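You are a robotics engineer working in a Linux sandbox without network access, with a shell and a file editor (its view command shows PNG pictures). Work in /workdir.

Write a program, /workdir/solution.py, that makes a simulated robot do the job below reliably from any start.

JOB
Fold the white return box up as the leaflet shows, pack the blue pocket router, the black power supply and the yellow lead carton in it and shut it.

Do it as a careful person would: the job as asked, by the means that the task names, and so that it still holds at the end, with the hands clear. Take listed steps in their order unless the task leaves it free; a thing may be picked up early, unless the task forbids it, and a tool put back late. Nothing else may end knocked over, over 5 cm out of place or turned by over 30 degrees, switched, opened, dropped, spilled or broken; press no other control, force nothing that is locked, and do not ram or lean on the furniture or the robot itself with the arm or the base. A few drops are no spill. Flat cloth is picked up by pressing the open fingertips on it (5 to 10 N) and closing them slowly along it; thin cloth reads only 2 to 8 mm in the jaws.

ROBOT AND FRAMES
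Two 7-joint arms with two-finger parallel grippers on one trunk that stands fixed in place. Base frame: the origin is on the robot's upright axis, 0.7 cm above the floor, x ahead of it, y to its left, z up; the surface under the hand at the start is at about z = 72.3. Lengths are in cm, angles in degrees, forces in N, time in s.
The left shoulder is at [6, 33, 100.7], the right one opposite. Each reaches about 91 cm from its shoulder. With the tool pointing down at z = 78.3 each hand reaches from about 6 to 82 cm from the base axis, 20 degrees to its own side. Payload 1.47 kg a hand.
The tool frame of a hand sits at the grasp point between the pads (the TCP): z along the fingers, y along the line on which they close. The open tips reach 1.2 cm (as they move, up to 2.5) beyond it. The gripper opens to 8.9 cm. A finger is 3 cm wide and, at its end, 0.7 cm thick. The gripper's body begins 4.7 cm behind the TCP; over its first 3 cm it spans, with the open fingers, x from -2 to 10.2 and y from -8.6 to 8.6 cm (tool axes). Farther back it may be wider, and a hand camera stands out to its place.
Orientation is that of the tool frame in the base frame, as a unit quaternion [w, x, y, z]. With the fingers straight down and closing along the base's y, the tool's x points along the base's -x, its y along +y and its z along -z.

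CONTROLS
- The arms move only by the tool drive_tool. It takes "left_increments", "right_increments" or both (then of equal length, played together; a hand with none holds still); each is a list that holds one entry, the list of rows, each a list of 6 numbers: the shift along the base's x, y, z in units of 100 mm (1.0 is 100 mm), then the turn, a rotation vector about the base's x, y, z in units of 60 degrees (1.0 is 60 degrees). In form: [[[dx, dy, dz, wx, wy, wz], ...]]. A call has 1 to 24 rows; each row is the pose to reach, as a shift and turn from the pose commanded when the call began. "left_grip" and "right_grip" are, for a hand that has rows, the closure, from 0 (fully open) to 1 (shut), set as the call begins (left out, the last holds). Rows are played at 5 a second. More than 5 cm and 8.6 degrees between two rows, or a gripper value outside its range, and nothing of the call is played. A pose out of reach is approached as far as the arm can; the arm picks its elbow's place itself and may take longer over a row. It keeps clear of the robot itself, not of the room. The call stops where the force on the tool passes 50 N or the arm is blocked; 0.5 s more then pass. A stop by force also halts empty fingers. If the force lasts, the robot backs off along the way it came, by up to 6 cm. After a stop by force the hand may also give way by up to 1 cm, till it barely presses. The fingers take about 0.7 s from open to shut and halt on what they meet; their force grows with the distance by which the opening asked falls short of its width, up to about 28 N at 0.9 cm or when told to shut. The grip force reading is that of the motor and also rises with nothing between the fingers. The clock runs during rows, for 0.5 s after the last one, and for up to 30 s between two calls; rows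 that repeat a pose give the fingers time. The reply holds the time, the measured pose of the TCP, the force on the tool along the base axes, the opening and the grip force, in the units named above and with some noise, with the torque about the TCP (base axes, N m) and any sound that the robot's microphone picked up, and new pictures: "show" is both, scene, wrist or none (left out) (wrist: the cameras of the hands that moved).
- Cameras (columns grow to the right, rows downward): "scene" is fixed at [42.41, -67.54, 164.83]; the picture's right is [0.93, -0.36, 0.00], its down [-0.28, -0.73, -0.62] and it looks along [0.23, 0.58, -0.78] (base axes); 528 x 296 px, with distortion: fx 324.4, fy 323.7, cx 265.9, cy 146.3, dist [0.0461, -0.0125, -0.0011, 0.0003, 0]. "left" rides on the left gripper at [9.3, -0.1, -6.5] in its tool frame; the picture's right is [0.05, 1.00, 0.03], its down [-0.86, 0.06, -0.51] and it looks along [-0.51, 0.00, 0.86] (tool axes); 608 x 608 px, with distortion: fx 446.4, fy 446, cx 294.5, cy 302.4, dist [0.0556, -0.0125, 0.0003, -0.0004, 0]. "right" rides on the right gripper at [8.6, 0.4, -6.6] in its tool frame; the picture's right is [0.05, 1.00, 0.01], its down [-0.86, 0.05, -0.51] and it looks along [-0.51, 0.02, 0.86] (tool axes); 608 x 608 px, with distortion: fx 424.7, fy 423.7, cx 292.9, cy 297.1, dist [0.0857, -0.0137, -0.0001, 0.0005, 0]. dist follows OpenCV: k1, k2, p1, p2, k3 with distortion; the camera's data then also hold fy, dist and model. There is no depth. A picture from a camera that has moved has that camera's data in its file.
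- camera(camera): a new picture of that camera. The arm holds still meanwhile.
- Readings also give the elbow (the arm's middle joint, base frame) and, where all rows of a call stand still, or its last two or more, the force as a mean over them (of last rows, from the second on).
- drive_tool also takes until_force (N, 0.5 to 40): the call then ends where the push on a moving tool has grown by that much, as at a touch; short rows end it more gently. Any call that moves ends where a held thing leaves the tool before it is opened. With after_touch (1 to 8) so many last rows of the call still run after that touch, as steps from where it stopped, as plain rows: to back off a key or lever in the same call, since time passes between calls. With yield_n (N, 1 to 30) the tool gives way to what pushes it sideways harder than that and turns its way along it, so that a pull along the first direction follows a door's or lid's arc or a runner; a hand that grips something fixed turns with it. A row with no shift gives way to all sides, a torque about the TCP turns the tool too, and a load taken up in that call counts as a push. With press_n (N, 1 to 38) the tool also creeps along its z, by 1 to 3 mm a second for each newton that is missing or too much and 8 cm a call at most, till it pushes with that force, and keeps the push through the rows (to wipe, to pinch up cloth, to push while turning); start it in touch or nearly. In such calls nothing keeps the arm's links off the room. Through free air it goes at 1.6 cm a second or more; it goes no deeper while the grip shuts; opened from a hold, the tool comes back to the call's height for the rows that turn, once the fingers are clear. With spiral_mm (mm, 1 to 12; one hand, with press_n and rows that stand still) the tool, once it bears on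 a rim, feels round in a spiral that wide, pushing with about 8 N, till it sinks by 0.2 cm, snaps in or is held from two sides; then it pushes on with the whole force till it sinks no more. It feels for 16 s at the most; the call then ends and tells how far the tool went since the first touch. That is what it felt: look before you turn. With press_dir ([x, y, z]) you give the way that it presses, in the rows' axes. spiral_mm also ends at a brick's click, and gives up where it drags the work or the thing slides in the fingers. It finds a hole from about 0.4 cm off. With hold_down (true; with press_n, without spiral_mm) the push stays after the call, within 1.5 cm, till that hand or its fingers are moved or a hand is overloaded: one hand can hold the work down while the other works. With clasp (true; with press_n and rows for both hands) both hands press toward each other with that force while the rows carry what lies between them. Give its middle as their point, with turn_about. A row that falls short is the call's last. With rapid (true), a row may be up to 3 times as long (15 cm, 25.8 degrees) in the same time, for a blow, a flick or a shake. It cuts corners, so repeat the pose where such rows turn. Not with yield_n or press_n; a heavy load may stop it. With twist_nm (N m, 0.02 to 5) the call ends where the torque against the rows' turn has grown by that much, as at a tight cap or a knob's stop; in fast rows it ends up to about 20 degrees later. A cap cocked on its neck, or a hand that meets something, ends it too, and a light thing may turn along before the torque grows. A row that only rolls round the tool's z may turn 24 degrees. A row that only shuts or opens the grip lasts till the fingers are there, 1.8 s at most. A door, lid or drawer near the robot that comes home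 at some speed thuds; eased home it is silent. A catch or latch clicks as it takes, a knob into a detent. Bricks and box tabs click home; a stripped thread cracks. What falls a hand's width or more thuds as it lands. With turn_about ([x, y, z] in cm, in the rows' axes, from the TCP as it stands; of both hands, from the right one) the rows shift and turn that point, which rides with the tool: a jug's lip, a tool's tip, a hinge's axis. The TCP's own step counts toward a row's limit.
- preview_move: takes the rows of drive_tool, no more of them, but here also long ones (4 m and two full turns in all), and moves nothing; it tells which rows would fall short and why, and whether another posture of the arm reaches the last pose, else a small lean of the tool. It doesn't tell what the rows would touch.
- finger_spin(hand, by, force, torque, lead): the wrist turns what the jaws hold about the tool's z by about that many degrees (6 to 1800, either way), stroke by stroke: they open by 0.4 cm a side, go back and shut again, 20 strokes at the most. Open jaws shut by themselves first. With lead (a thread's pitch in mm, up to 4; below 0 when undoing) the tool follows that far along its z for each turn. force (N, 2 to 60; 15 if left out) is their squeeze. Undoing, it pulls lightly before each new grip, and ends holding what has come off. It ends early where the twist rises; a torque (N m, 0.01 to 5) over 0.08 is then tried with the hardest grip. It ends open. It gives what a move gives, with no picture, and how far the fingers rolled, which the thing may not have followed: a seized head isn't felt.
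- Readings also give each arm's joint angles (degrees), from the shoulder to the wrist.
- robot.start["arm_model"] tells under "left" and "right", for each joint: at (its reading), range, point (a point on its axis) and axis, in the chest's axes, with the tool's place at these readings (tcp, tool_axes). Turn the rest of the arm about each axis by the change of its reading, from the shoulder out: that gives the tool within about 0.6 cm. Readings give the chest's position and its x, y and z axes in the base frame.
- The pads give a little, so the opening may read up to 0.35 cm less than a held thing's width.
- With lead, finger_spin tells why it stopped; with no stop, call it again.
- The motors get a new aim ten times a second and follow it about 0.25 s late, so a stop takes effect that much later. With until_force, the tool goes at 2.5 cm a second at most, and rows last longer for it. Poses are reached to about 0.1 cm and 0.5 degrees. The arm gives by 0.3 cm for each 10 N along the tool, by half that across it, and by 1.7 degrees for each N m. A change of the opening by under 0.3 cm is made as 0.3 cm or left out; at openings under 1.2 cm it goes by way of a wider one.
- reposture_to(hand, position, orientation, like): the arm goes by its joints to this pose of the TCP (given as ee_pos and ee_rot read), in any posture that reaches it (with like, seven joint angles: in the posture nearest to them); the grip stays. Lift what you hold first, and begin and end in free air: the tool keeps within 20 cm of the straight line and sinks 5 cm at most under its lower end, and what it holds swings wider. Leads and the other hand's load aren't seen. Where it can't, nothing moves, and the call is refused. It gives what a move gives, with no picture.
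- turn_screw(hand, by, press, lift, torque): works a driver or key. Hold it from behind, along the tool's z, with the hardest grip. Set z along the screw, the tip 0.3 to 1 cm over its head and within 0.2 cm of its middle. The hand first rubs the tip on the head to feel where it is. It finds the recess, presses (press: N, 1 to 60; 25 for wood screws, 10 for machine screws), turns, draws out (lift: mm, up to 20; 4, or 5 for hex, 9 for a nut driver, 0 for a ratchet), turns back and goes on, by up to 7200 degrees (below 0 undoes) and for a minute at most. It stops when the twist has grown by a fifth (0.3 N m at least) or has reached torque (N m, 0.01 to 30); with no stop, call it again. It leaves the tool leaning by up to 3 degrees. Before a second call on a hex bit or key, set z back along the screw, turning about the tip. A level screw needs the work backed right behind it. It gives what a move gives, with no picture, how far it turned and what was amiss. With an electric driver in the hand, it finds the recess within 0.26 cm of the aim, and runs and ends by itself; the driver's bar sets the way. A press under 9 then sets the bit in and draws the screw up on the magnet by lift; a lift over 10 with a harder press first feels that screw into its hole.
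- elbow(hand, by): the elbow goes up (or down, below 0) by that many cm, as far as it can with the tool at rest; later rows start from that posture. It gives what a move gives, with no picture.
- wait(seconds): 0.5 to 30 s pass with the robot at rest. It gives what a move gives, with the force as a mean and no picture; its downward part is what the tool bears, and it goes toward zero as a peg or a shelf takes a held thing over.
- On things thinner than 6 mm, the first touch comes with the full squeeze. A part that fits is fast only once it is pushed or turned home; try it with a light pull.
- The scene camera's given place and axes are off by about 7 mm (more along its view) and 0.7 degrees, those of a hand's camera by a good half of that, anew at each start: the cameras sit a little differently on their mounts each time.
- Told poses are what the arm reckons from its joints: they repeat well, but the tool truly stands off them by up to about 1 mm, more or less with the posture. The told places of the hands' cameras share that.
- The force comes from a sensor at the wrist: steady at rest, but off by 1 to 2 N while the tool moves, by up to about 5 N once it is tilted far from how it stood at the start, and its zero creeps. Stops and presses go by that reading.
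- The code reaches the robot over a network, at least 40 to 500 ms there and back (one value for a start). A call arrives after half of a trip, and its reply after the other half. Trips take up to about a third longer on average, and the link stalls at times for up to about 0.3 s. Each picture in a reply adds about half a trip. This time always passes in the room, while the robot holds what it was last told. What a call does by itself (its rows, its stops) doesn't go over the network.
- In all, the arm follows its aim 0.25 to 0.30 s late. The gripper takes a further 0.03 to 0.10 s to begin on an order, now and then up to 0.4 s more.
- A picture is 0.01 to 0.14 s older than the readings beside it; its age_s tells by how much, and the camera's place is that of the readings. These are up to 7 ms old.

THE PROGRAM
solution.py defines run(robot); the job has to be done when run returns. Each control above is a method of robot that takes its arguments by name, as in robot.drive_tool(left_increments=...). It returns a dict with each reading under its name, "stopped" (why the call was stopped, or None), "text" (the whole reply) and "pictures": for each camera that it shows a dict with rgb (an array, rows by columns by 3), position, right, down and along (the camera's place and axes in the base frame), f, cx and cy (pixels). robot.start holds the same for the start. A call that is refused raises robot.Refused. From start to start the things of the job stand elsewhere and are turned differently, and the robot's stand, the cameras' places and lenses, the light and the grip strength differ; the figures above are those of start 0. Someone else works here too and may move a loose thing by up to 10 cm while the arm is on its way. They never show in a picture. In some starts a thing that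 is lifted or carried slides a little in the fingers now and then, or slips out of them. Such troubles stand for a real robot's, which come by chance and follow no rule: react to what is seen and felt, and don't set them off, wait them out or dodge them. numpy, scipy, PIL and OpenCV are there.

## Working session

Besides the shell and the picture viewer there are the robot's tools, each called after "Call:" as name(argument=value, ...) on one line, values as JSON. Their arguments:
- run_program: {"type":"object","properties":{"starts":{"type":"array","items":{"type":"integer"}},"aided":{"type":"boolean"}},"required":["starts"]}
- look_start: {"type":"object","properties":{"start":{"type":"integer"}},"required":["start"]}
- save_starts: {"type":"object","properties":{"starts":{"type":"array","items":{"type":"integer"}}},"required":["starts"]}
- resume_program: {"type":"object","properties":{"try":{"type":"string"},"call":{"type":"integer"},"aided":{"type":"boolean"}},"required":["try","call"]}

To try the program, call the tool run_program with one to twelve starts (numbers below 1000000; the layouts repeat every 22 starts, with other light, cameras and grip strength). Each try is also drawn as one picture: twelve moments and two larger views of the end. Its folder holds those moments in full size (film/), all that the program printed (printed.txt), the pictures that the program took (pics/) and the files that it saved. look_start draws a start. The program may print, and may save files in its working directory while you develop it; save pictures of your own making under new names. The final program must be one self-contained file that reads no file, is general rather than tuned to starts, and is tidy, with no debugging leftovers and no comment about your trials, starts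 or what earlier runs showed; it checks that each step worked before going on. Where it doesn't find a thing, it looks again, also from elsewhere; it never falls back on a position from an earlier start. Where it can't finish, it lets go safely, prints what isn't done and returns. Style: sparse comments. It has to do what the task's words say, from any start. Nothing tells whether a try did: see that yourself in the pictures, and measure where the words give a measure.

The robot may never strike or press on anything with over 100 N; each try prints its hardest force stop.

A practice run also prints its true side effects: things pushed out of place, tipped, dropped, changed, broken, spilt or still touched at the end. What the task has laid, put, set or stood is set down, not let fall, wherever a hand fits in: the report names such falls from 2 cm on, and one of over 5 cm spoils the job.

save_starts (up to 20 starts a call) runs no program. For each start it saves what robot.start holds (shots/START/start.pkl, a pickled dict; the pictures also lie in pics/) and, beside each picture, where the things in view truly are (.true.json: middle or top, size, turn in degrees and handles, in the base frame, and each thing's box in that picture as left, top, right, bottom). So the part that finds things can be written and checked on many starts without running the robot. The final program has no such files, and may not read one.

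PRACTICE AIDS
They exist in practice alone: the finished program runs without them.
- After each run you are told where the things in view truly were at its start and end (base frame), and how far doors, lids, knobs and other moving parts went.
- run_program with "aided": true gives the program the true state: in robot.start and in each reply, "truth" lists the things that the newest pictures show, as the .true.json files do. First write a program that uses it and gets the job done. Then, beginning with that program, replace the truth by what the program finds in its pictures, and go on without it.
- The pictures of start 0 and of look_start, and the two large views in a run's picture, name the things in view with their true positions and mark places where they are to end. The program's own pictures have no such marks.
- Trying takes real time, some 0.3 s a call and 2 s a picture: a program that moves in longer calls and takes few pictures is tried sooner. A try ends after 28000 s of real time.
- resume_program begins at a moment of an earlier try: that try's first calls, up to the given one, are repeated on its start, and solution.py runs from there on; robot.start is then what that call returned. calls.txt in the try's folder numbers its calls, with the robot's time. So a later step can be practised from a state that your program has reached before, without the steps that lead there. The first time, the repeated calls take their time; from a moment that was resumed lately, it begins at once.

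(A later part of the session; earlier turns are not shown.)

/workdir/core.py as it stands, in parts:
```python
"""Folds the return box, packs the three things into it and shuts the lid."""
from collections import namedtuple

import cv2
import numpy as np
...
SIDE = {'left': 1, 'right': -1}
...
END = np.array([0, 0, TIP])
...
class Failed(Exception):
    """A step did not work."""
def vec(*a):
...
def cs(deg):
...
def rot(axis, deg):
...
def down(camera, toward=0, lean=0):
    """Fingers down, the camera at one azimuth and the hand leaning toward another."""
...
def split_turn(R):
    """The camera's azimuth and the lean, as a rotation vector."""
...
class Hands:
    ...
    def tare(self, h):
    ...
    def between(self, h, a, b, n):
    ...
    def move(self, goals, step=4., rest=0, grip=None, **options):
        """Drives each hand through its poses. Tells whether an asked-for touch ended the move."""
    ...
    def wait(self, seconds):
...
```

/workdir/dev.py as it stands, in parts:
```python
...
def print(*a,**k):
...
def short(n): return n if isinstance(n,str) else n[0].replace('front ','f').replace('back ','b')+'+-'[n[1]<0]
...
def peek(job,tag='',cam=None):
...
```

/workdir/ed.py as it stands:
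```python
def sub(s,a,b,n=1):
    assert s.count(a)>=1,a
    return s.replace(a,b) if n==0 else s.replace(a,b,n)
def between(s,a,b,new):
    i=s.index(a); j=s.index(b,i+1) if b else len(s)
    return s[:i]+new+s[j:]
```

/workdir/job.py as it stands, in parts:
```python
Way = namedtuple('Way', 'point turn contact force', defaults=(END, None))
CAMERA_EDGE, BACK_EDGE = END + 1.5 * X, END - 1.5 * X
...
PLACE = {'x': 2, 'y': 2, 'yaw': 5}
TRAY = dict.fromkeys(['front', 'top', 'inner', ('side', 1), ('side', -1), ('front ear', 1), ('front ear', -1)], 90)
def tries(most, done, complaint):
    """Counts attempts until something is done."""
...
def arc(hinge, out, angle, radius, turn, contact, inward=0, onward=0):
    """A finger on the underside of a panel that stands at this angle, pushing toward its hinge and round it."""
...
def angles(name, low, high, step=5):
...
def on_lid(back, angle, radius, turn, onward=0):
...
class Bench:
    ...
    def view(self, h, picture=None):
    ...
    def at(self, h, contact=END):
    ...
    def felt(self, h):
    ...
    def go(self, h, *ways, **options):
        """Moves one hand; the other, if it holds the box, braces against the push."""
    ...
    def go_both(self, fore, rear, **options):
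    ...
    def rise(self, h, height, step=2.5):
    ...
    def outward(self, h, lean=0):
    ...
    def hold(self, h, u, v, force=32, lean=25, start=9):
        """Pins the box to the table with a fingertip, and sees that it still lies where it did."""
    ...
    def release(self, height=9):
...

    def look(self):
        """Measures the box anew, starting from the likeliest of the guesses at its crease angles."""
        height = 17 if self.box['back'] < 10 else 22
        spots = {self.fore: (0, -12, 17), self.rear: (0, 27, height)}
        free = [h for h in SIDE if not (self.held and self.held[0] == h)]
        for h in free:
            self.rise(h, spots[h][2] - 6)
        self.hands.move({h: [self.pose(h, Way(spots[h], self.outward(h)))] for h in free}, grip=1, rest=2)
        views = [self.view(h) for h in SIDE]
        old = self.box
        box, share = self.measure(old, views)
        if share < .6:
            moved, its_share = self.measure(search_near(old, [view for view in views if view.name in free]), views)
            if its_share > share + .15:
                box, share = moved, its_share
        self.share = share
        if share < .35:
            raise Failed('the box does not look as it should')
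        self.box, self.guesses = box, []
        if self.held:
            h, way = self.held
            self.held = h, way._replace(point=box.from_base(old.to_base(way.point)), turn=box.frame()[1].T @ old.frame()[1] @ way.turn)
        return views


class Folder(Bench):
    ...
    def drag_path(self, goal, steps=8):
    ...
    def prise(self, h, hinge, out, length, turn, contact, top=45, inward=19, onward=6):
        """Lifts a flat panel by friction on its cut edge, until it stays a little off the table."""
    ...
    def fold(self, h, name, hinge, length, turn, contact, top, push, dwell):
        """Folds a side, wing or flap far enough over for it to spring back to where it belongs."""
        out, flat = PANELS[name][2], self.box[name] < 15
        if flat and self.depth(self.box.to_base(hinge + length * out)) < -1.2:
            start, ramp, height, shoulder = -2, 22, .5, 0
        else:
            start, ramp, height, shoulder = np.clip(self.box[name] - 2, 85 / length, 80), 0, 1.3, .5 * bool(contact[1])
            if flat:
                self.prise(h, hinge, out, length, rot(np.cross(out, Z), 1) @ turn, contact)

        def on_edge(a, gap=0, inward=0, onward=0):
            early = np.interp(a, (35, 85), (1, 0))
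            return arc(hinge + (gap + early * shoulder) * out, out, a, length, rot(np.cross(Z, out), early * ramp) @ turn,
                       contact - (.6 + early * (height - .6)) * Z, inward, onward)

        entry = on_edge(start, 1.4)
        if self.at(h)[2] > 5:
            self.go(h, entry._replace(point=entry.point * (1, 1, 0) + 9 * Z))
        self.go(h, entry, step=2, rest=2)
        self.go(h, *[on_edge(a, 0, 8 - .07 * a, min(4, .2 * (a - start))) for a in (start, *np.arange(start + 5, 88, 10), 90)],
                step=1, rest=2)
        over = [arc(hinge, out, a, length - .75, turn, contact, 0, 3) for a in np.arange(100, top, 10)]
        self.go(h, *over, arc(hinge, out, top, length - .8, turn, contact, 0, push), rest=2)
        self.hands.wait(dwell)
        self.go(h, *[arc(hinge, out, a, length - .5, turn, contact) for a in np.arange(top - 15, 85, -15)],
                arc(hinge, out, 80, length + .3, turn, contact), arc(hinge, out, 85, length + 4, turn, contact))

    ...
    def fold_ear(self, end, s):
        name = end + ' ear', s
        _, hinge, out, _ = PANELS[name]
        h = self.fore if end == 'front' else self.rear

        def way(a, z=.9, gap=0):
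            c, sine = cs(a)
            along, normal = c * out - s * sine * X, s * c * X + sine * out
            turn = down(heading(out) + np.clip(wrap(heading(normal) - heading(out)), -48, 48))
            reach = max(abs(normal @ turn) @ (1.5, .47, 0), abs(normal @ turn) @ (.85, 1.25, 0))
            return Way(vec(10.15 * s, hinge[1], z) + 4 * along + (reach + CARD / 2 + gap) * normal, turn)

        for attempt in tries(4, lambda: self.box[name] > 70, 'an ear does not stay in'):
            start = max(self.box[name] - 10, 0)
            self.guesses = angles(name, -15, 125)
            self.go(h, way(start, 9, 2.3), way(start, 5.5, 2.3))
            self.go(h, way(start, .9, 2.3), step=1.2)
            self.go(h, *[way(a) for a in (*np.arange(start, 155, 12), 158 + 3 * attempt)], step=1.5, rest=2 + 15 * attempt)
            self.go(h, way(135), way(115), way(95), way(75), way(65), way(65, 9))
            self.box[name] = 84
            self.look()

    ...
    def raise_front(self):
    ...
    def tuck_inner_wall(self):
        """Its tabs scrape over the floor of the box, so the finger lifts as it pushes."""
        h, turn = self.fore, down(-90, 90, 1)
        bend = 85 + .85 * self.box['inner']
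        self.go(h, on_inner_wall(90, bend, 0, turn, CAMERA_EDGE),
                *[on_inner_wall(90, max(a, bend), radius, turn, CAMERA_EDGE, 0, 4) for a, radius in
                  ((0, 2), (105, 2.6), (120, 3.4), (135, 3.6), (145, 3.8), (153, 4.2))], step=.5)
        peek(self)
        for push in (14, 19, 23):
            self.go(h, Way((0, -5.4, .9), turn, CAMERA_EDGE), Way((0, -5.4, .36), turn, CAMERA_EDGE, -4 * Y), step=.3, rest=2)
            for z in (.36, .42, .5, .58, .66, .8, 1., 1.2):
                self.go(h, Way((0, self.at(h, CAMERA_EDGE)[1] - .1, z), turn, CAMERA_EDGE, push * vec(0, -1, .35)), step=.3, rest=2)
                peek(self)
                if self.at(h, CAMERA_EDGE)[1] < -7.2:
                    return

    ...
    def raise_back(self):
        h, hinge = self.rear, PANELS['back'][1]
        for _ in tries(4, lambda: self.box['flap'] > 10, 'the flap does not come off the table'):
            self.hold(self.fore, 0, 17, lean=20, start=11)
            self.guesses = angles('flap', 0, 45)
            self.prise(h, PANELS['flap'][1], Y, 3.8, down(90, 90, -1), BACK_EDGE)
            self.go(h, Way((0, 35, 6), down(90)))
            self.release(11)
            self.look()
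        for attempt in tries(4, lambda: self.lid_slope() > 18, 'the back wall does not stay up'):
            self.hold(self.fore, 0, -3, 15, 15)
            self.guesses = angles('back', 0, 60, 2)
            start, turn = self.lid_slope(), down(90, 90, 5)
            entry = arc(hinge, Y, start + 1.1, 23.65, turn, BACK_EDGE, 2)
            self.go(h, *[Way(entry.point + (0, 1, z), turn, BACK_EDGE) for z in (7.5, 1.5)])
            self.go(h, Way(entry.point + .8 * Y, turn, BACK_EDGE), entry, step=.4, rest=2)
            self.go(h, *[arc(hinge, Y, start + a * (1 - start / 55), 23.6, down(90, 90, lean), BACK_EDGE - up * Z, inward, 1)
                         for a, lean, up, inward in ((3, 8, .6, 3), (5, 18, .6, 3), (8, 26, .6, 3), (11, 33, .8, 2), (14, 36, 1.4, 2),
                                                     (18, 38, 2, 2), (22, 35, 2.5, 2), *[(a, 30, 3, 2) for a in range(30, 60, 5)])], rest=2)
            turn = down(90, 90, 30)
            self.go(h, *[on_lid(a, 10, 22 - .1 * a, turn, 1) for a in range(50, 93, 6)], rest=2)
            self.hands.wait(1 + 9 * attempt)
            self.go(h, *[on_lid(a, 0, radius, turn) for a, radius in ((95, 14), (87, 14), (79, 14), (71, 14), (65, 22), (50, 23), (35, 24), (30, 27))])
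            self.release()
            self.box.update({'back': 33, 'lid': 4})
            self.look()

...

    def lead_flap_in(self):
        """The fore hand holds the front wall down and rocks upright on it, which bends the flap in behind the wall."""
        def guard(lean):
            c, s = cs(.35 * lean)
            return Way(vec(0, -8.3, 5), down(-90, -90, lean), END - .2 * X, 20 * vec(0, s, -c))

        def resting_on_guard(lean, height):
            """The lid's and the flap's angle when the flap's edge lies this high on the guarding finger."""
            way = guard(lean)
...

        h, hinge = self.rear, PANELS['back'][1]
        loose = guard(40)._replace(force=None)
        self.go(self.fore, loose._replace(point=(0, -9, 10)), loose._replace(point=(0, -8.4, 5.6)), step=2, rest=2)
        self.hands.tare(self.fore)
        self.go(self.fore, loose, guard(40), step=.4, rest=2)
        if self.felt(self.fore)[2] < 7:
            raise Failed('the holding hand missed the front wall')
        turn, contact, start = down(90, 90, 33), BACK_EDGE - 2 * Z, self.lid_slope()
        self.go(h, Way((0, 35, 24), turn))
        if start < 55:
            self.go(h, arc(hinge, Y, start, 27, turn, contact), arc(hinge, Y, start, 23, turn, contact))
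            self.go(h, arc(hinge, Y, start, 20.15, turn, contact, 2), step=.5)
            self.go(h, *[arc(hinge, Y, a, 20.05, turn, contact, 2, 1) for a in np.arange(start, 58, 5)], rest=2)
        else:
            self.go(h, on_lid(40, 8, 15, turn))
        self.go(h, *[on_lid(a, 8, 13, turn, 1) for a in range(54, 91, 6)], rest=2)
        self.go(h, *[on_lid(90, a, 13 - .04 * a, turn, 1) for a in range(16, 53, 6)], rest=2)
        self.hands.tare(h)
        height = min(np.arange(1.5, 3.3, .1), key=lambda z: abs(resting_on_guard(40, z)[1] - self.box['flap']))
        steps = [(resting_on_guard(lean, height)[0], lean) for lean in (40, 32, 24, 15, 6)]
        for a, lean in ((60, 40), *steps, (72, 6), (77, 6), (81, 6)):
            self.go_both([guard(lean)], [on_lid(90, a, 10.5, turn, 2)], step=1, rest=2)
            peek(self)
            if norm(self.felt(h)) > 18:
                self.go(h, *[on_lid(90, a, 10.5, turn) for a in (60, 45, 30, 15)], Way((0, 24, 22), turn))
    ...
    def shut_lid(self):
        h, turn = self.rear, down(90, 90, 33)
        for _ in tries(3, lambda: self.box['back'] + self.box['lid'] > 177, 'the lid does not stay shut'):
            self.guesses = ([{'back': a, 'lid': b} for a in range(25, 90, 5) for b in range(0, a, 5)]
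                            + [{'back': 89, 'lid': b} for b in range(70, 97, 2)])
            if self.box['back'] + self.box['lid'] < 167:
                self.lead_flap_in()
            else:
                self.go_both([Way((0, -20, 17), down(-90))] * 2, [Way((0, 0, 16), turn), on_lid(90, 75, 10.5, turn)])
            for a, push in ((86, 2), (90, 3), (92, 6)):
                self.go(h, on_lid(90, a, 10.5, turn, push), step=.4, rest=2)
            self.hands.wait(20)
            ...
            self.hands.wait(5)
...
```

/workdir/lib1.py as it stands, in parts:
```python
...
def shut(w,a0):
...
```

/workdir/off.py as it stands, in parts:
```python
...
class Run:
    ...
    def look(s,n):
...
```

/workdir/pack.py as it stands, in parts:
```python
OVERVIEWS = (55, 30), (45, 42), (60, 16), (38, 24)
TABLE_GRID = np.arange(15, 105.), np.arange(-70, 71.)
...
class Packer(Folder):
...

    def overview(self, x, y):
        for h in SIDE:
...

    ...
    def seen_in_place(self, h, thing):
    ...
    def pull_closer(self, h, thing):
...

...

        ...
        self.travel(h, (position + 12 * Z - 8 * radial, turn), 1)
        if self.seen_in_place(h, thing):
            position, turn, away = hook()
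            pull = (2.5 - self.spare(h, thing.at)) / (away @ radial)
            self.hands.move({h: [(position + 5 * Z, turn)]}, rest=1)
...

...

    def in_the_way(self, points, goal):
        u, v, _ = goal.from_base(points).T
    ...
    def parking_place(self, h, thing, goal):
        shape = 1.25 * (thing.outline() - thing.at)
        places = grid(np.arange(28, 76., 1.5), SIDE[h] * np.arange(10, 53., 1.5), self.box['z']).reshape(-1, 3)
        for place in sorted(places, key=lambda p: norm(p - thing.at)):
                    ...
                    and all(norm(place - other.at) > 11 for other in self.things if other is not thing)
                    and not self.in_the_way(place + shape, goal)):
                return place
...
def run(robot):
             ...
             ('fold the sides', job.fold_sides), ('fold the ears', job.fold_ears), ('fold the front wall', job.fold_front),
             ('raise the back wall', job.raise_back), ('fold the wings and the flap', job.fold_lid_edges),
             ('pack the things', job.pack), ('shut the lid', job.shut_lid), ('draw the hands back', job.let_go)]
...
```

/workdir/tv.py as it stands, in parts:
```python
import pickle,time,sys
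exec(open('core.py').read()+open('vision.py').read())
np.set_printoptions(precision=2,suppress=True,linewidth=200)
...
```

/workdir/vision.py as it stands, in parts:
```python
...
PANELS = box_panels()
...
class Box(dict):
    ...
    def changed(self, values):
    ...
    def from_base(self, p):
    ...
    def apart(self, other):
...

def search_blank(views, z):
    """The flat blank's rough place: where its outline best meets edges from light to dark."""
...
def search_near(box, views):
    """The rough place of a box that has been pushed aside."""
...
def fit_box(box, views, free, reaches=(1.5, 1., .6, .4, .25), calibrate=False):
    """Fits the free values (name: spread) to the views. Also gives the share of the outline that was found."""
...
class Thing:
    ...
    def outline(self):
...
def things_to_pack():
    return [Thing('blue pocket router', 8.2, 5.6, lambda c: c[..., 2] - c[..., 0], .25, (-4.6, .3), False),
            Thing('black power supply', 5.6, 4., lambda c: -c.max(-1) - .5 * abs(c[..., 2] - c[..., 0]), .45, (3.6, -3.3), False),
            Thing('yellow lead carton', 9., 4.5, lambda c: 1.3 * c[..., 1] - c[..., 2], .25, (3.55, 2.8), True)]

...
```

View /tmp/m.png

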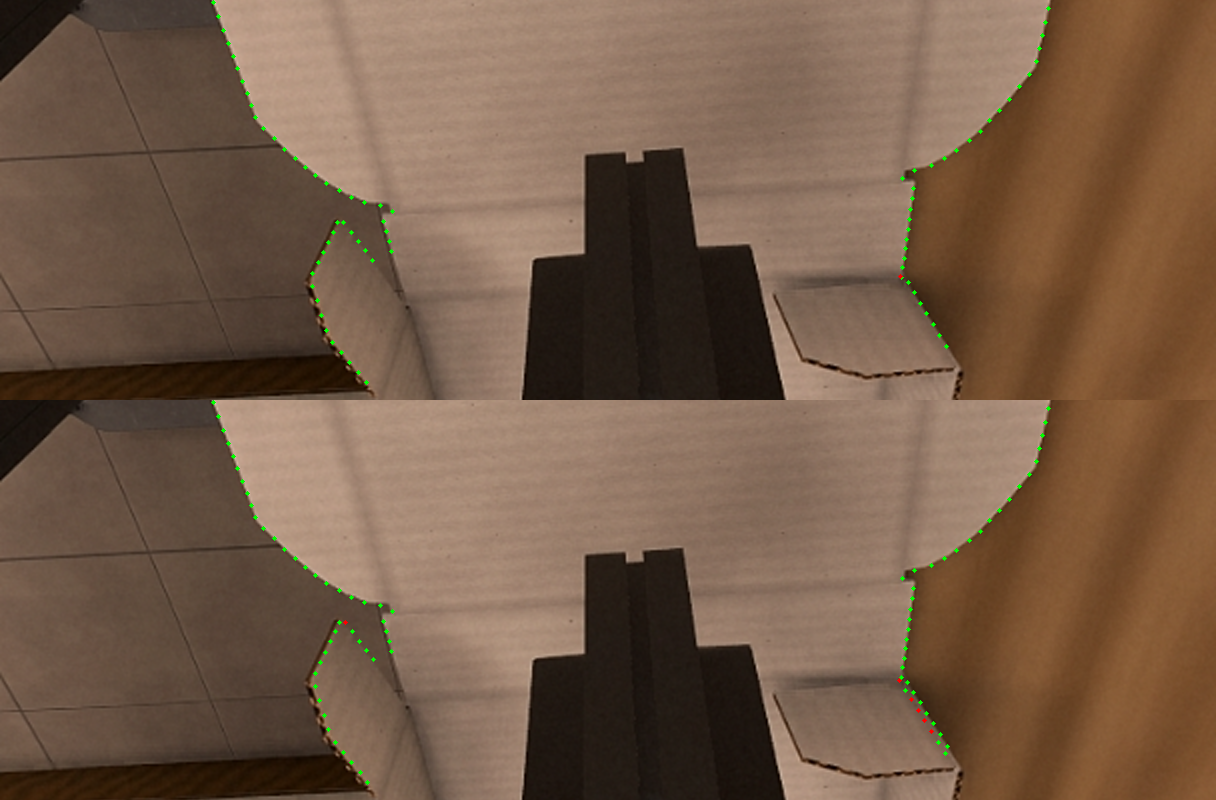

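```bash
cd /workdir
python3 - <<'E'
from ed import *
s=open('job.py').read()
s=sub(s,"    def look(self):","    def look(self, rear=27):")
s=sub(s,"self.rear: (0, 27, height)}","self.rear: (0, rear, height)}")
s=sub(s,"""            self.box[name] = 84
            self.look()""","""            self.box[name] = 84
            self.look(rear=13)""")
s=between(s,"        for push in (14, 19, 23):","    def lead_flap_in",'''        for push in (18, 22, 26):
            self.go(h, Way((0, -5.4, .9), turn, CAMERA_EDGE), Way((0, -5.4, .36), turn, CAMERA_EDGE, -4 * Y), step=.2, rest=2)
            for z in (.36, .42, .5, .58, .66, .8, 1., 1.2):
                way = Way((0, self.at(h, CAMERA_EDGE)[1] - .1, z), turn, CAMERA_EDGE)
                self.go(h, way._replace(force=push * vec(0, -1, .35)), step=.3, rest=2)
                peek(self)
                if self.at(h, CAMERA_EDGE)[1] < -7.05:
                    self.go(h, way, step=.15)
                    return

    def click_tabs(self):
        h, turn = self.fore, down(-90)
        for u in (0, 5.6, -5.6):
            self.go(h, Way((u, -7.8, 8), turn), Way((u, -7.8, 5.8), turn), step=2, rest=1)
            peek(self,'tucked')
            self.hands.tare(h)
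            self.go(h, Way((u, -7.8, 5.05), turn, END, -22 * Z), step=.3, rest=3)
            firm = self.felt(h)[2] > 14
            self.go(h, Way((u, -7.8, 6), turn), step=.6)
            if not firm:
                return
            if self.hands.heard.count('click') > 1:
                self.locked, self.guesses = TRAY, []
                self.box.update(TRAY)
                return

    def fold_front(self):
        """Raises the front wall, rolls its top and inner wall over the ears and clicks the tabs home."""
        h, turn = self.fore, down(-90)
        for _ in tries(5, lambda: self.locked, 'the front wall does not click home'):
            self.hold(self.rear, 0, 6.5, 29, 25)
            if 2 * self.box['front'] + self.box['top'] + self.box['inner'] < 17:
                self.guesses, self.hands.heard = angles('top', 0, 40), ''
                self.prise(h, PANELS['top'][1], -Y, 5.22, turn, BACK_EDGE, 60, 14, 4)
            else:
                self.guesses = [TRAY] + [{'front': a, 'top': b, 'inner': c}
                                         for a in range(0, 70, 10) for b, c in ((20, 0), (30, 10), (50, 30), (35, 65))]
                if self.box['front'] < 80:
                    self.raise_front()
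                    peek(self,'raised')
                    self.go(h, Way((0, -7.75, 5), turn, END, -20 * Z), step=.3, rest=3)
                    peek(self,'pressed')
                    self.tuck_inner_wall()
                    self.go(h, *[Way(p, turn) for p in ((0, -3, 2), (0, -1, 6), (0, -1, 9))], step=1.5)
                self.click_tabs()
            self.release()
            self.look()

    def lid_slope(self):
        return self.box['back'] + .76 * self.box['lid']

    def loosen_back(self, top):
        """Tips the tray up while the back wall is pinned, so that this crease gives before the lid's does."""
        def way(a, gap=0, push=0):
            return arc(PANELS['back'][1], -Y, a + 8, 16.6 + gap, down(-90, -90, 20), BACK_EDGE, push)

        self.hold(self.rear, 0, 10.8, 30, 28)
        self.guesses = angles('back', 0, 30, 2)
        self.go(self.fore, way(20, 4), way(0, 1), step=2)
        self.go(self.fore, way(0, 0, 9), step=.4, rest=1)
        self.go(self.fore, *[way(a, 0, 9) for a in range(4, top + 1, 4)], rest=4)
        peek(self,'tipped',self.rear)
        self.go(self.fore, *[way(a, 0, 7) for a in range(top, 19, -4)], way(20, .5), way(20, 3))
        self.release()
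        self.look()

    def lift_lid(self, radius):
        """Gets the rear hand under the sloping lid's far edge and pushes it upright."""
        h, hinge, start = self.rear, PANELS['back'][1], self.lid_slope()
        turn, contact = down(90, 90, 33), BACK_EDGE - np.interp(start, (7, 12), (1, 2)) * Z
        self.go(h, Way((0, 36, 24), turn))
        if start < 55:
            self.go(h, *[arc(hinge, Y, start, radius + gap, turn, contact) for gap in (6, 2)])
            self.go(h, arc(hinge, Y, start, radius + .1, turn, contact, 2), step=.5)
            self.go(h, *[arc(hinge, Y, a, radius, turn, BACK_EDGE - min(a / 6, 2) * Z, 2, 1) for a in np.arange(start, 58, 5)], rest=2)
        else:
            self.go(h, on_lid(40, 8, 15, turn))
        self.go(h, *[on_lid(a, 8, 13, turn, 1) for a in range(54, 91, 6)], rest=2)

    def raise_back(self):
        for attempt in tries(3, lambda: self.lid_slope() > 7, 'the lid does not come off the table'):
            self.loosen_back(56 + 4 * attempt)
        for attempt in range(3):
            self.hold(self.fore, 0, -3, 15, 15)
            self.guesses = [{'back': a, 'lid': b} for a in range(6, 50, 3) for b in (2, 10, 20, 30)]
            self.lift_lid(20 + 3.8 * cs(self.box['flap'])[0])
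            peek(self,'upright')
            self.hands.wait(1 + 9 * attempt)
            self.go(self.rear, *[on_lid(a, 0, radius, down(90, 90, 33)) for a, radius in
                                 ((95, 14), (87, 14), (79, 14), (71, 14), (65, 22), (50, 23), (35, 24), (30, 27))])
            self.release()
            self.box.update({'back': 33, 'lid': 4})
            self.look()
            if self.lid_slope() > 18:
                return
        raise Failed('the back wall does not stay up')

    @contextmanager
    def lid_pinned(self, u, v):
        """Rocks the box back onto its lid, so that the wings and the flap can be folded on the table."""
        turn = self.outward(self.fore, 20)
        self.go_both([Way((u, 8, 17), turn, CAMERA_EDGE), Way((u, v, 14), turn, CAMERA_EDGE)], [Way((0, 34, 22), down(90))] * 2)
        self.go(self.fore, Way((u, v, 1.2), turn, CAMERA_EDGE), step=1)
        before = {name: self.box[name] for name in ('base', 'back', 'lid')}
        self.box.update({'base': self.box['back'] - 3, 'back': 0, 'lid': 0})
        try:
            self.hold(self.fore, u, v, lean=20, start=1.2)
            yield
            self.go(self.rear, Way((0, 35, 24), down(90)))
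            self.release(2)
            self.go(self.fore, Way((u, v - 1, 8), turn, CAMERA_EDGE), Way((u, 12, 18), turn, CAMERA_EDGE), step=1.5)
        finally:
            self.box.update(before)
            self.guesses = angles('back', 10, 50, 2)
        self.look()

    def fold_wings(self):
        for s in (1, -1):
            name = 'wing', s
            if self.box[name] > 88:
                continue
            with self.lid_pinned(-3 * s, 18):
                for attempt in tries(5, lambda: self.box[name] > 88, 'a wing does not stay up'):
                    self.guesses = angles(name, 0, 120)
                    self.fold(self.rear, name, PANELS[name][1] + 22 * Y, 3.9, down(90), END - .47 * s * Y, 171, 4, .5 + 5 * attempt)
                    self.box[name] = 92
                    self.look()

    def fold_flap(self):
        """The flap is folded less than square: its spring against the front wall keeps the lid shut."""
        top = 122
        with self.lid_pinned(0, 17):
            for _ in tries(5, lambda: self.box['flap'] > 57, 'the flap does not stay up'):
                top += 1.3 * (66 - self.box['flap']) * (self.box['flap'] > 35)
                self.guesses = angles('flap', 0, 100)
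                self.fold(self.rear, 'flap', PANELS['flap'][1], 3.8, down(90, 90, 1), BACK_EDGE, min(top, 170), 4, .5)
                self.look()

''')
s=between(s,"        turn, contact, start = down(90, 90, 33), BACK_EDGE - 2 * Z, self.lid_slope()","        self.go(h, *[on_lid(90, a, 13 - .04","        self.lift_lid(20.05)\n")
s=sub(s,"""        h, hinge = self.rear, PANELS['back'][1]
        loose""","""        h, turn = self.rear, down(90, 90, 33)
        loose""")
s=sub(s,"rot(np.cross(out, Z), 1) @ turn, contact)","rot(np.cross(out, Z), 1) @ down(split_turn(turn)[0]), contact)")
open('job.py','w').write(s)
c=open('core.py').read()
c=sub(c,"from collections import namedtuple\n","from collections import namedtuple\nfrom contextlib import contextmanager\n")
open('core.py','w').write(c)
v=open('vision.py').read()
v=sub(v,"(3.6, -3.3), False","(3.6, -2.5), True"); v=sub(v,"(3.55, 2.8), True","(3.55, 3.1), True")
open('vision.py','w').write(v)
p=open('pack.py').read()
p=sub(p,"OVERVIEWS = (55, 30), (45, 42), (60, 16), (38, 24)","OVERVIEWS = (20, 28), (12, 44), (26, 44), (24, 14), (4, 24)")
p=between(p,"    def overview(","    def search",'''    def overview(self, depth, y):
        """Both cameras look down from this far beyond the table's edge, leaning where the arms fall short."""
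        for h in SIDE:
            self.rise(h, 18)
        x = self.edge[0][0] + depth
        turn = down(0, 180, 28 + 1.3 * max(x - 60, 0))
        self.hands.move({h: [(vec(min(x, 60), s * y, self.box['z'] + 35), turn)] for h, s in SIDE.items()}, grip=1, rest=2)
        return [self.view(h) for h in SIDE]

''')
p=sub(p,"""        self.seen_in_place(h, thing)

""","""        self.hands.move({h: [self.hands.aim[h]]}, grip=0, rest=3)
        self.seen_in_place(h, thing)

""")
p=between(p,"    def in_the_way(","        places = grid",'''    def in_the_way(self, points, goal, margin=0):
        def covers(box, v, half):
            return np.any(np.all(abs(box.from_base(points)[:, :2] - (0, v)) - margin < half, 1))

        return (covers(goal, 7.7, (21, 27.7)) or covers(goal, 7, (6, 32))
                or any(covers(box, 7, (16, 26.5)) for box in self.drag_path(goal)[1:]))

    def parking_place(self, h, thing, goal):
        shape = thing.outline() - thing.at
''')
p=sub(p,"self.in_the_way(place + shape, goal))","self.in_the_way(place + shape, goal, 2.5))")
p=sub(p,"('fold the wings and the flap', job.fold_lid_edges)","('fold the wings', job.fold_wings), ('fold the flap', job.fold_flap)")
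open('pack.py','w').write(p)
E
./B dev; python3 - <<'E'
from off import *
import time
r=Run('050_start11'); rng=np.random.default_rng(0)
for n in (97,118,168,229,303,323):
    views,box,true,st,l=r.look(n); out=[]
    for k in range(4):
        a=rng.uniform(0,6.28); d=rng.uniform(3,10)
        b=box.changed({'x':box['x']+d*np.cos(a),'y':box['y']+d*np.sin(a),'yaw':box['yaw']+rng.uniform(-15,15)})
        t=time.time(); m=search_near(b,views); t=time.time()-t
        out.append((round(m.apart(box),1),round(fit_box(b,views,PLACE,(2,1.2,.6,.35,.25))[1],2)))
    print(n,out,round(t,1))
E
```

```text
97 [(18.0, 0.1), (19.0, 0.08), (25.5, 0.05), (15.7, 0.04)] 0.5
118 [(1.4, 0.06), (16.2, 0.09), (12.8, 0.06), (21.0, 0.1)] 0.6
168 [(16.1, 0.1), (3.6, 0.14), (16.1, 0.06), (15.8, 0.12)] 0.4
229 [(18.8, 0.12), (6.2, 0.08), (14.2, 0.04), (5.1, 0.07)] 0.5
303 [(2.9, 0.05), (15.8, 0.07), (7.3, 0.17), (6.8, 0.07)] 0.5
323 [(7.6, 0.14), (6.7, 0.12), (15.2, 0.08), (11.5, 0.06)] 0.5
```

Call:
run_program(starts=[0,11], aided=true)

```text
start 0: the program ran to its end; ended at 881 s after 442 calls; force stops 1, the hardest at 50 N; side effects: none; picture: runs/051_start0/film.png
truly, at the start (base frame, cm): white return box middle [63.9, -1.4, 72.5], turned 174.0 degrees; blue pocket router middle [82.5, -45.6, 73.4], turned 157.0 degrees; white return box inside top [63.8, -1.5, 72.6], turned 174.0 degrees; black power supply middle [54.5, -35.6, 73.6], turned 69.0 degrees; yellow lead carton middle [57.2, 31.9, 73.5], turned 151.0 degrees; white return box right lid wing middle [50.4, -21.0, 72.5], turned to 0.0 degrees (shut 90.0, open 0.0); white return box right front ear middle [52.5, 10.5, 72.5], turned to -0.0 degrees (shut 90.0, open 0.0); white return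 box right back ear middle [50.4, -10.6, 72.5], turned to 0.0 degrees (shut 90.0, open 0.0); white return box right side middle [51.4, -0.1, 72.5], turned to 0.0 degrees (shut 90.0, open 0.0); white return box lid middle [61.9, -21.8, 72.5], turned to 0.0 degrees (shut 90.0, open 0.0); white return box lid flap middle [60.9, -31.3, 72.5], turned to 0.0 degrees (shut 90.0, open 0.0); white return box front wall middle [64.9, 9.1, 72.5], turned to -0.0 degrees (shut 90.0, open 0.0); white return box wall top middle [65.2, 11.8, 72.5], turned to -0.0 degrees (shut 90.0, open 0.0); white return box back wall middle [62.8, -11.8, 72.5], turned to -0.0 degrees (shut 90.0, open 0.0); white return box inner wall middle [65.4, 14.4, 72.5], turned to 0.0 degrees (shut 90.0, open 0.0); white return box left lid wing middle [73.3, -23.2, 72.5], turned to 0.0 degrees (shut 90.0, open 0.0)
truly, at the end (base frame, cm): white return box middle [56.5, 7.7, 76.9], turned 176.0 degrees; blue pocket router middle [73.1, -41.3, 73.4], turned 154.0 degrees; black power supply middle [54.5, -35.6, 73.6], turned 69.0 degrees; yellow lead carton middle [62.6, 41.8, 73.5], turned 151.0 degrees; white return box wall top middle [56.8, 11.7, 85.1], turned to 88.3 degrees (shut 90.0, open 0.0); white return box front wall middle [56.9, 13.3, 83.3], turned to 89.4 degrees (shut 90.0, open 0.0); white return box inner wall middle [56.9, 12.6, 83.0], turned to 90.9 degrees (shut 90.0, open 0.0); white return box left side middle [66.5, 5.7, 78.9], turned to 89.4 degrees (shut 90.0, open 0.0); white return box right side middle [46.2, 7.2, 78.9], turned to 89.1 degrees (shut 90.0, open 0.0); white return box lid flap middle [54.4, -21.0, 72.5], turned to 0.6 degrees (shut 90.0, open 0.0); white return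 box lid middle [55.1, -11.5, 72.5], turned to -0.1 degrees (shut 90.0, open 0.0); white return box left lid wing middle [64.6, -12.5, 74.3], turned to 95.4 degrees (shut 90.0, open 0.0); white return box right lid wing middle [43.6, -10.9, 72.5], turned to 0.0 degrees (shut 90.0, open 0.0); white return box left back ear middle [63.4, -0.9, 74.5], turned to 84.3 degrees (shut 90.0, open 0.0); white return box right back ear middle [48.4, 0.2, 74.5], turned to 83.7 degrees (shut 90.0, open 0.0); white return box back wall middle [55.8, -1.5, 72.5], turned to 33.0 degrees (shut 90.0, open 0.0)
truly, parts that move: white return box right lid wing turns from 90 (shut) to 0 (open) degrees: 0 at the start, 0 to 0.1 on the way, 0 at the end; white return box right front ear turns from 90 (shut) to 0 (open) degrees: -0 at the start, -27.9 to 158.6 on the way, 89.6 at the end; white return box right back ear turns from 90 (shut) to 0 (open) degrees: 0 at the start, -27.9 to 156.2 on the way, 83.7 at the end; white return box right side turns from 90 (shut) to 0 (open) degrees: 0 at the start, 0 to 146.7 on the way, 89.1 at the end; white return box lid turns from 90 (shut) to 0 (open) degrees: 0 at the start, -0.7 to 9 on the way, -0.1 at the end; white return box lid flap turns from 90 (shut) to 0 (open) degrees: 0 at the start, 0 to 0.6 on the way, 0.6 at the end; white return box front wall turns from 90 (shut) to 0 (open) degrees: -0 at the start, -0 to 90.5 on the way, 89.4 at the end; white return box wall top turns from 90 (shut) to 0 (open) degrees: -0 at the start, -0.1 to 98 on the way, 88.3 at the end

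start 11: the program ran to its end; ended at 731 s after 394 calls; force stops 1, the hardest at 97 N; side effects: none; picture: runs/051_start11/film.png
truly, at the start (base frame, cm): white return box middle [40.8, -0.9, 74.0], turned -23.0 degrees; blue pocket router middle [39.0, -32.4, 75.0], turned 88.0 degrees; white return box inside top [40.8, -0.7, 74.2], turned -23.0 degrees; black power supply middle [32.6, 32.7, 75.1], turned -109.0 degrees; yellow lead carton middle [57.3, -25.2, 74.9], turned 116.0 degrees; white return box back wall middle [44.9, 8.8, 74.0], turned to -0.0 degrees (shut 90.0, open 0.0); white return box lid middle [48.9, 18.0, 74.0], turned to 0.0 degrees (shut 90.0, open 0.0); white return box right front ear middle [48.0, -15.7, 74.0], turned to -0.0 degrees (shut 90.0, open 0.0); white return box inner wall middle [34.5, -15.4, 74.0], turned to 0.0 degrees (shut 90.0, open 0.0); white return box left back ear middle [33.4, 13.7, 74.0], turned to 0.0 degrees (shut 90.0, open 0.0); white return box wall top middle [35.5, -13.0, 74.0], turned to -0.0 degrees (shut 90.0, open 0.0); white return box front wall middle [36.6, -10.5, 74.0], turned to -0.0 degrees (shut 90.0, open 0.0); white return box left lid wing middle [38.4, 22.8, 74.0], turned to 0.0 degrees (shut 90.0, open 0.0); white return box right back ear middle [56.4, 3.8, 74.0], turned to 0.0 degrees (shut 90.0, open 0.0); white return box right lid wing middle [59.6, 13.7, 74.0], turned to 0.0 degrees (shut 90.0, open 0.0); white return box left side middle [29.3, 4.1, 74.0], turned to 0.0 degrees (shut 90.0, open 0.0)
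truly, at the end (base frame, cm): white return box middle [40.9, -8.6, 74.0], turned -5.0 degrees; blue pocket router middle [38.8, -40.0, 75.0], turned 89.0 degrees; white return box inside top [41.0, -8.5, 74.2], turned -5.0 degrees; black power supply middle [36.0, 41.3, 75.1], turned -110.0 degrees; white return box inner wall middle [40.2, -17.3, 79.0], turned to 63.9 degrees (shut 90.0, open 0.0); white return box wall top middle [40.0, -19.6, 78.1], turned to 49.9 degrees (shut 90.0, open 0.0); white return box front wall middle [40.1, -18.2, 75.9], turned to 51.5 degrees (shut 90.0, open 0.0); white return box right front ear middle [47.5, -17.3, 76.5], turned to 85.7 degrees (shut 90.0, open 0.0); white return box left front ear middle [33.0, -16.0, 76.4], turned to 86.7 degrees (shut 90.0, open 0.0); white return box lid flap middle [43.5, 21.3, 74.0], turned to 0.0 degrees (shut 90.0, open 0.0); white return box lid middle [42.7, 11.8, 74.0], turned to -0.0 degrees (shut 90.0, open 0.0); white return box right side middle [51.1, -9.5, 76.4], turned to 88.0 degrees (shut 90.0, open 0.0); white return box left side middle [30.8, -7.8, 76.4], turned to 89.3 degrees (shut 90.0, open 0.0); white return box right lid wing middle [54.2, 11.1, 74.0], turned to 0.0 degrees (shut 90.0, open 0.0); white return box left lid wing middle [31.3, 13.1, 74.0], turned to 0.0 degrees (shut 90.0, open 0.0); white return box back wall middle [41.8, 1.8, 74.0], turned to 0.0 degrees (shut 90.0, open 0.0)
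truly, parts that move: white return box back wall turns from 90 (shut) to 0 (open) degrees: -0 at the start, -0 to 0.8 on the way, 0 at the end; white return box lid turns from 90 (shut) to 0 (open) degrees: 0 at the start, 0 to 0 on the way, -0 at the end; white return box right front ear turns from 90 (shut) to 0 (open) degrees: -0 at the start, -28.1 to 157.8 on the way, 85.7 at the end; white return box inner wall turns from 90 (shut) to 0 (open) degrees: 0 at the start, 0 to 108.5 on the way, 63.9 at the end; white return box left back ear turns from 90 (shut) to 0 (open) degrees: 0 at the start, -37.8 to 158 on the way, 82.7 at the end; white return box wall top turns from 90 (shut) to 0 (open) degrees: -0 at the start, -0.1 to 97.4 on the way, 49.9 at the end; white return box front wall turns from 90 (shut) to 0 (open) degrees: -0 at the start, -0 to 89.8 on the way, 51.5 at the end; white return box left lid wing turns from 90 (shut) to 0 (open) degrees: 0 at the start, 0 to 0 on the way, 0 at the end
```

```bash
cd /workdir && ./L | sed 's/ err\[[^]]*\][-0-9.]* \([a-z]\)/ \1/' | cut -c1-200
```

```text
## runs/051_start0 442 881.0 s camera
21 survey t40 q0.85 (63.8,-1.3,-95.5) err[.04 -.05 -.11]0.01
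edge [46.6 . 72.24] -4.1
 29 blue True [82.62 -45.58] 67 [8.71 5.77] err[.12 .02] -0
 29 black True [55.38 -35.89] 159 [5.89 3.88] err[.88 -.29] -0
 29 yello True [57.25 31.59] 62 [9.26 4.8] err[.05 -.31] 1
 32 yello True [57.07 31.59] 62 [9.34 5.02] err[-.13 -.31] 1
 48 yello True [62.48 41.52] 61 [9.3 4.99] err[-.12 -.28] 0
51 lay_out t92 q0.85 (63.8,-1.3,-95.5) err[.05 -.05 -.11]0.00
61 lay_out t110 q0.88 (57.6,8.0,-94.1) err[.02 -.07 -.11]-.00
70 lay_out t124 q0.90 (56.4,8.9,-94.0) err[.06 .01 -.11]-.01
 73 blue True [82.86 -45.47] 67 [8.51 5.84] err[.36 .13] -0
 81 blue True [74.71 -42.03] 63 [8.5 6.1] err[-.09 -.03] -1
 95 blue True [73.02 -41.46] 63 [8.36 6.13] err[-.08 -.16] -1
98 lay_out t180 q0.88 (56.4,8.9,-93.9) err[.06 .02 -.11]-.02
124 fold_sides t249 q0.89 (56.4,8.9,-93.9) side+ 87/87 fear+ -12/-13 bear+ -13
131 hold t264 q0.85 (56.4,9.0,-93.9) bear+ -12/-13
144 fold_sides t307 q0.90 (56.5,8.9,-94.0) side- 87/88 fear- -13/-13 bear- -13
151 hold t320 q0.87 (56.5,8.9,-93.9) bear- -13/-13
159 fold_ear t338 q0.87 (56.5,8.9,-93.9) side+ 84/84 fear+ 81/83
167 fold_ear t356 q0.85 (56.5,9.0,-93.9) side- 83/84 fear- 82/83
173 fold_ears t365 q0.89 (56.4,8.9,-94.0)
188 fold_ear t396 q0.85 (56.5,8.8,-94.1) bear+ 86/84
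199 fold_ear t432 q0.78 (56.5,8.9,-94.0) bear- 84/82
205 fold_ears t441 q0.86 (56.4,8.9,-94.0)
225 fold_front t480 q0.84 (56.5,8.9,-94.0) top 24/20 inner 0/5
237 raised [. -7.72 5.3][2. 2. 10.] [-.04 5.24 .98][-. . 30.] front 88 top 74 inner 14 side+ 86 fear+ 95 bear+ 84 side- 86 fear- 95 bear- 82
239 pressed [.01 -7.61 5.05][1. 1. 21.] [-.05 5.24 .98][-. -. 30.] top 85 inner 8 side+ 88 side- 88
 ! 253 tuck_inner_wall:958 F[-.03 -5.53 .73][-.9 13.8 -3.3] B[-.05 5.32 1.06][.3 -11.2 28.1] {stopped: stopped in row 4 (right hand): the force on the tool passed its limit at 50 N (the readings are f
PRINT 253 Trouble: stopped in row 4 (right hand): the force on the tool passed its limit at 50 N (the readings are from after the stop); the commanded pose is now the me
260 carry_out t542 q0.77 (56.5,9.0,-94.2) front 89/90 top 89/70 inner 90/108 side+ 89/90 fear+ 90/90 side- 89/90 fear- 90/90
269 tucked [.1 -7.93 5.92][-. . .] [.02 5.1 .99][-. -. 32.] top 70 inner 107
273 tucked [5.69 -7.82 5.93][. -. 1.] [.03 5.11 .99][-1. -1. 32.]
277 tucked [-5.53 -7.85 5.88][-. . -.] [.03 5.11 .99][-. -1. 32.]
286 fold_front t590 q0.77 (56.6,9.0,-94.2) bear+ 89
293 hold t604 q0.70 (56.6,9.0,-94.1) bear+ 89/84
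295 tucked [.08 -7.9 5.9][-. . .] [.04 5.06 .99][-. -1. 31.]
299 tucked [5.63 -7.91 5.95][. -. .] [.04 5.06 .99][-1. -1. 31.] inner 106
303 tucked [-5.59 -7.92 5.92][. -. -.] [.05 5.06 .99][-1. -1. 31.]
312 fold_front t636 q0.74 (56.6,9.0,-94.2) inner 90/105
319 hold t651 q0.65 (56.6,8.9,-94.2) fear+ 98/90
321 tucked [.09 -7.93 5.89][-. . .] [.06 5.05 .98][-1. -. 31.]
325 tucked [5.65 -7.86 5.92][-. -. -.] [.06 5.05 .98][-1. -. 31.] front 52 top 50 inner 64 side+ 88 fear+ 86 side- 88 fear- 86
329 tucked [-5.54 -7.9 5.9][. . .] [.06 5.05 .98][-1. -. 31.]
338 fold_front t684 q0.83 (56.6,9.0,-94.2) front 51/52 top 46/50 inner 76/64 fear+ 98/86 fear- 90/86
349 raised [-.11 -7.55 5.19][-. -1. 10.] [.07 5.13 .99][. . 31.] front 90 top 73 fear+ 92 fear- 92
351 pressed [-.1 -7.63 5.01][-2. -. 21.] [.07 5.14 .99][1. -2. 30.] front 88 top 90 fear+ 90 fear- 90
362 tucked [.08 -7.86 5.93][-. -. -.] [.07 5.12 .99][. -1. 31.] top 76 inner 102
 ! 363 click_tabs:970 F[-.13 -7.8 5.01][-4.2 .4 23.] B[.08 5.14 .99][1.4 -1.7 30.] {heard: click, click}
371 fold_front t746 q0.77 (56.6,9.0,-94.2) front 90/89 top 90/88 inner 90/91 fear+ 90/90 fear- 90/90
382 tipped [.03 -.65 14.52][1. -4. 5.] [.02 9.43 1.05][-1. 2. 33.] top 88 inner 91 back 56 bear+ 87 side- 89 bear- 87
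390 loosen_back t781 q0.71 (56.7,9.0,-94.2) back 21/21
403 upright [.23 -1.62 .65][-. -. 15.] [-.01 7.47 17.88][-. 1. -.] back 90 lid 9 bear+ 90 bear- 90
412 raise_back t819 q0.71 (56.6,9.1,-94.1) back 35 bear- 87
420 hold t836 q0.74 (56.6,9.0,-94.1) base 32 back 0/33 bear- 86/84
435 fold_wings t867 q0.78 (56.6,9.0,-94.2) wing+ 95/95
PRINT 442 Trouble: the box does not look as it should
ABORT
## runs/051_start11 394 730.5 s camera
21 survey t40 q0.89 (40.8,-.9,66.7) err[-. -.03 .04]0.02
edge [23.6 . 73.89] -4.1
 29 blue True [38.9 -32.2] 180 [8.22 5.64] err[-.1 .2] 2
 29 black True [32.12 32.86] 162 [5.95 3.85] err[-.48 .16] 1
 29 yello True [57.48 -25.26] 27 [8.42 4.49] err[.18 -.06] 1
 32 black True [32. 32.74] 160 [6.07 4.08] err[-.6 .04] -1
 47 black True [35.5 41.45] 157 [6.34 4.04] err[-.5 .15] -3
 50 blue True [38.69 -32.37] 178 [8.11 5.83] err[-.31 .03] -0
 ! 58 put:1309 F[13.7 -36.71 1.96][.4 .3 .4] g-1.00 w5.73 .1 {stopped: stopped in row 4 (right hand): the force on the tool passed its limit at 97 N (the readings are from}
PRINT 59 Trouble: the blue pocket router slipped out
64 carry_out t114 q0.88 (40.7,-.9,66.6) err[-.01 -.02 .04]0.00
 67 blue False true [38.9, -40.0, 75.0]
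 71 blue False true [38.9, -40.0, 75.0]
 77 blue True [38.6 -40.] 180 [7.96 5.83] err[-.3 .] 2
 91 blue True [38.5 -40.] -0 [8. 5.64] err[-.3 .] 1
 93 yello True [57.16 -25.32] 27 [8.36 4.52] err[-.14 -.12] 1
 108 yello True [61.02 -35.54] 27 [8.33 4.41] err[-.18 -.14] -0
111 lay_out t191 q0.90 (40.8,-.9,66.6) err[-. -.02 .04]0.01
120 lay_out t206 q0.89 (40.9,-7.8,81.6) err[.01 -.03 .04]0.01
129 lay_out t219 q0.89 (40.9,-8.8,85.0) err[.03 -.05 .04]0.00
132 lay_out t221 q0.90 (40.9,-8.8,85.0) err[.04 -.05 .04]0.00
157 fold_sides t286 q0.89 (40.9,-8.8,85.0) side+ 88/88 fear+ -12/-13 bear+ -13
164 hold t299 q0.86 (40.9,-8.8,85.0) bear+ -13/-13
182 fold_sides t350 q0.85 (40.9,-8.8,85.0) side- 88/89 fear- -18/-19 bear- -19
189 hold t363 q0.84 (40.9,-8.8,85.0) bear- -19/-19
197 fold_ear t380 q0.83 (41.0,-8.8,84.9) side+ 84/84 fear+ 81/82
205 fold_ear t398 q0.78 (40.9,-8.8,84.9) side- 86/86 fear- 81/83
211 fold_ears t406 q0.83 (40.9,-8.7,85.0)
226 fold_ear t435 q0.94 (40.9,-8.7,84.9) bear+ 83/81
237 fold_ear t470 q0.90 (40.9,-8.7,84.9) bear- 84/83
243 fold_ears t478 q0.81 (40.9,-8.7,84.9)
264 fold_front t516 q0.81 (40.9,-8.7,84.9) top 24/7 inner 0/20
276 raised [.03 -7.76 5.43][-. 1. 14.] [.02 5.24 .89][-. -. 29.] front 88 top 48 inner 43 fear+ 92 bear+ 81 fear- 91 bear- 83
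278 pressed [-. -7.58 5.23][-2. 1. 26.] [.02 5.24 .89][. -1. 29.] top 65 inner 28 fear+ 95 fear- 94
299 tucked [-.05 -7.74 5.79][-. -. .] [.03 5.33 .88][. 1. 30.]
303 tucked [5.63 -7.73 5.81][. . .] [.03 5.33 .88][. 1. 29.]
307 tucked [-5.67 -7.73 5.82][. -. -.] [.03 5.33 .88][. 1. 30.]
316 fold_front t599 q0.72 (40.9,-8.7,85.0) front 92/90 top 90/70 inner 90/107 side+ 90/90 fear+ 87/90 bear+ 86 side- 89/90 fear- 88/90
323 hold t612 q0.59 (41.0,-8.7,85.0) fear+ 83/90 bear+ 84/81
325 tucked [-.01 -7.78 5.8][-. . -.] [-.03 5.06 .88][. -1. 29.]
329 tucked [5.54 -7.77 5.88][. -. .] [-.03 5.07 .88][-. -1. 29.]
333 tucked [-5.65 -7.73 5.82][-. . .] [-.03 5.07 .88][-. -1. 29.] inner 106
342 fold_front t643 q0.74 (41.0,-8.7,85.0) fear+ 88/90
349 hold t656 q0.63 (40.9,-8.7,84.9) fear+ 84/90
351 tucked [-.03 -7.74 5.82][-. -. .] [.06 5.17 .89][-. -. 29.]
355 tucked [5.57 -7.73 5.83][. -. .] [.06 5.17 .89][-. -1. 29.]
359 tucked [-5.63 -7.76 5.83][-. . -.] [.06 5.17 .89][-. -. 29.]
368 fold_front t686 q0.73 (41.0,-8.6,85.0) fear+ 90/90
377 tucked [. -7.78 5.81][. . .] [-. 5.17 .86][-. -. 29.]
381 tucked [5.57 -7.77 5.8][. -. -.] [-. 5.18 .86][-. -. 29.] inner 104
385 tucked [-5.64 -7.78 5.83][-. . .] [-. 5.18 .86][-. -. 29.] front 51 top 50 inner 64 side+ 88 fear+ 86 fear- 87
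394 fold_front t730 q0.87 (41.0,-8.7,85.0) front 51/52 top 46/50 inner 75/64 fear+ 89/86 fear- 88/87
PRINT 394 Trouble: the front wall does not click home
ABORT
```

```bash
cd /workdir && ./L 051_start11 calls.log | awk '$1>=50 && $1<=62' | cut -c1-260; ./L 051_start0 calls.log | tail -10 | cut -c1-160;  python3 -c "
import cv2,glob,numpy as np
f=sorted(glob.glob('runs/051_start0/pics/*.png'))[-2:]
im=[cv2.resize(cv2.imread(x),(450,450)) for x in f]
cv2.imwrite('/tmp/m.png',np.hstack(im))"
```

```text
51 pick:1280 F[10.6 -29.62 3.41][.4 -. -.2] g0.10 w7.99 .0 
52 pick:1281 F[10.61 -29.67 .2][.2 .1 -.] g-1.00 w7.99 .1 
53 squeeze:1263 F[10.63 -29.66 .21][.3 .1 -.1] g0.29 w6.29 .0 
54 squeeze:1263 F[10.63 -29.66 .21][.3 . -.1] g0.33 w6.01 .1 
55 squeeze:1263 F[10.63 -29.66 .22][.2 .1 -.] g0.37 w5.68 2.2 
56 squeeze:1263 F[10.64 -29.66 .23][.2 .1 .4] g0.41 w5.68 18.6 
57 carry:1302 F[13.47 -36.7 3.5][.3 -.3 -.7] g-1.00 w5.68 18.7 
58 put:1309 F[13.7 -36.71 1.96][.4 .3 .4] g-1.00 w5.73 .1 {stopped: stopped in row 4 (right hand): the force on the tool passed its limit at 97 N (the readings are from}
59 carry:1302 F[10.47 -29.75 3.51][.1 .1 .1] g-1.00 w5.24 .1 
60 let_go:1383 F[10.44 -29.69 10.51][-.1 -.2 -.2] g-1.00 w5.24 .0 
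61 rise:677 F[10.4 -29.72 17.96][.3 . -.] g-1.00 w5.24 .0 
62 look:715 F[-.07 -11.99 16.95][.2 .1 -.2] g1.00 w0.0 16.1 B[-.09 27.02 16.95][.1 -.2 .] g1.00 w0.0 13.2 
430 fold:880 
431 fold:881 F[-3.01 19.28 .74][-1.3 .1 30.5] B[10.99 21.9 7.83][-.4 .1 .1] 
432 rise:677 B[11.1 21.87 10.88][-.2 .3 .2] 
433 look:715 B[.02 26.91 16.87][-1. .4 .1] g1.00 w0.0 22.5 
435 fold_wings t867 q0.78 (56.6,9.0,-94.2) err[.04 .02 -.11] wing+ 95/95
436 lid_pinned:1062 F[-3.03 19.27 .74][-1.2 .2 30.4] B[.05 34.94 23.93][-.1 -.1 .2] 
437 release:700 F[-2.91 19.27 .87][. -.3 .1] 
438 rise:677 F[-2.99 19.35 2.16][.1 -.1 -.1] 
439 lid_pinned:1064 F[-2.97 13.29 18.69][-.4 .1 .3] 
440 look:715 F[.06 -12.05 17.09][-.1 -. .1] g1.00 w0.0 22.5 B[.02 26.93 21.95][-.3 . .1] g1.00 w0.0 22.9 
```

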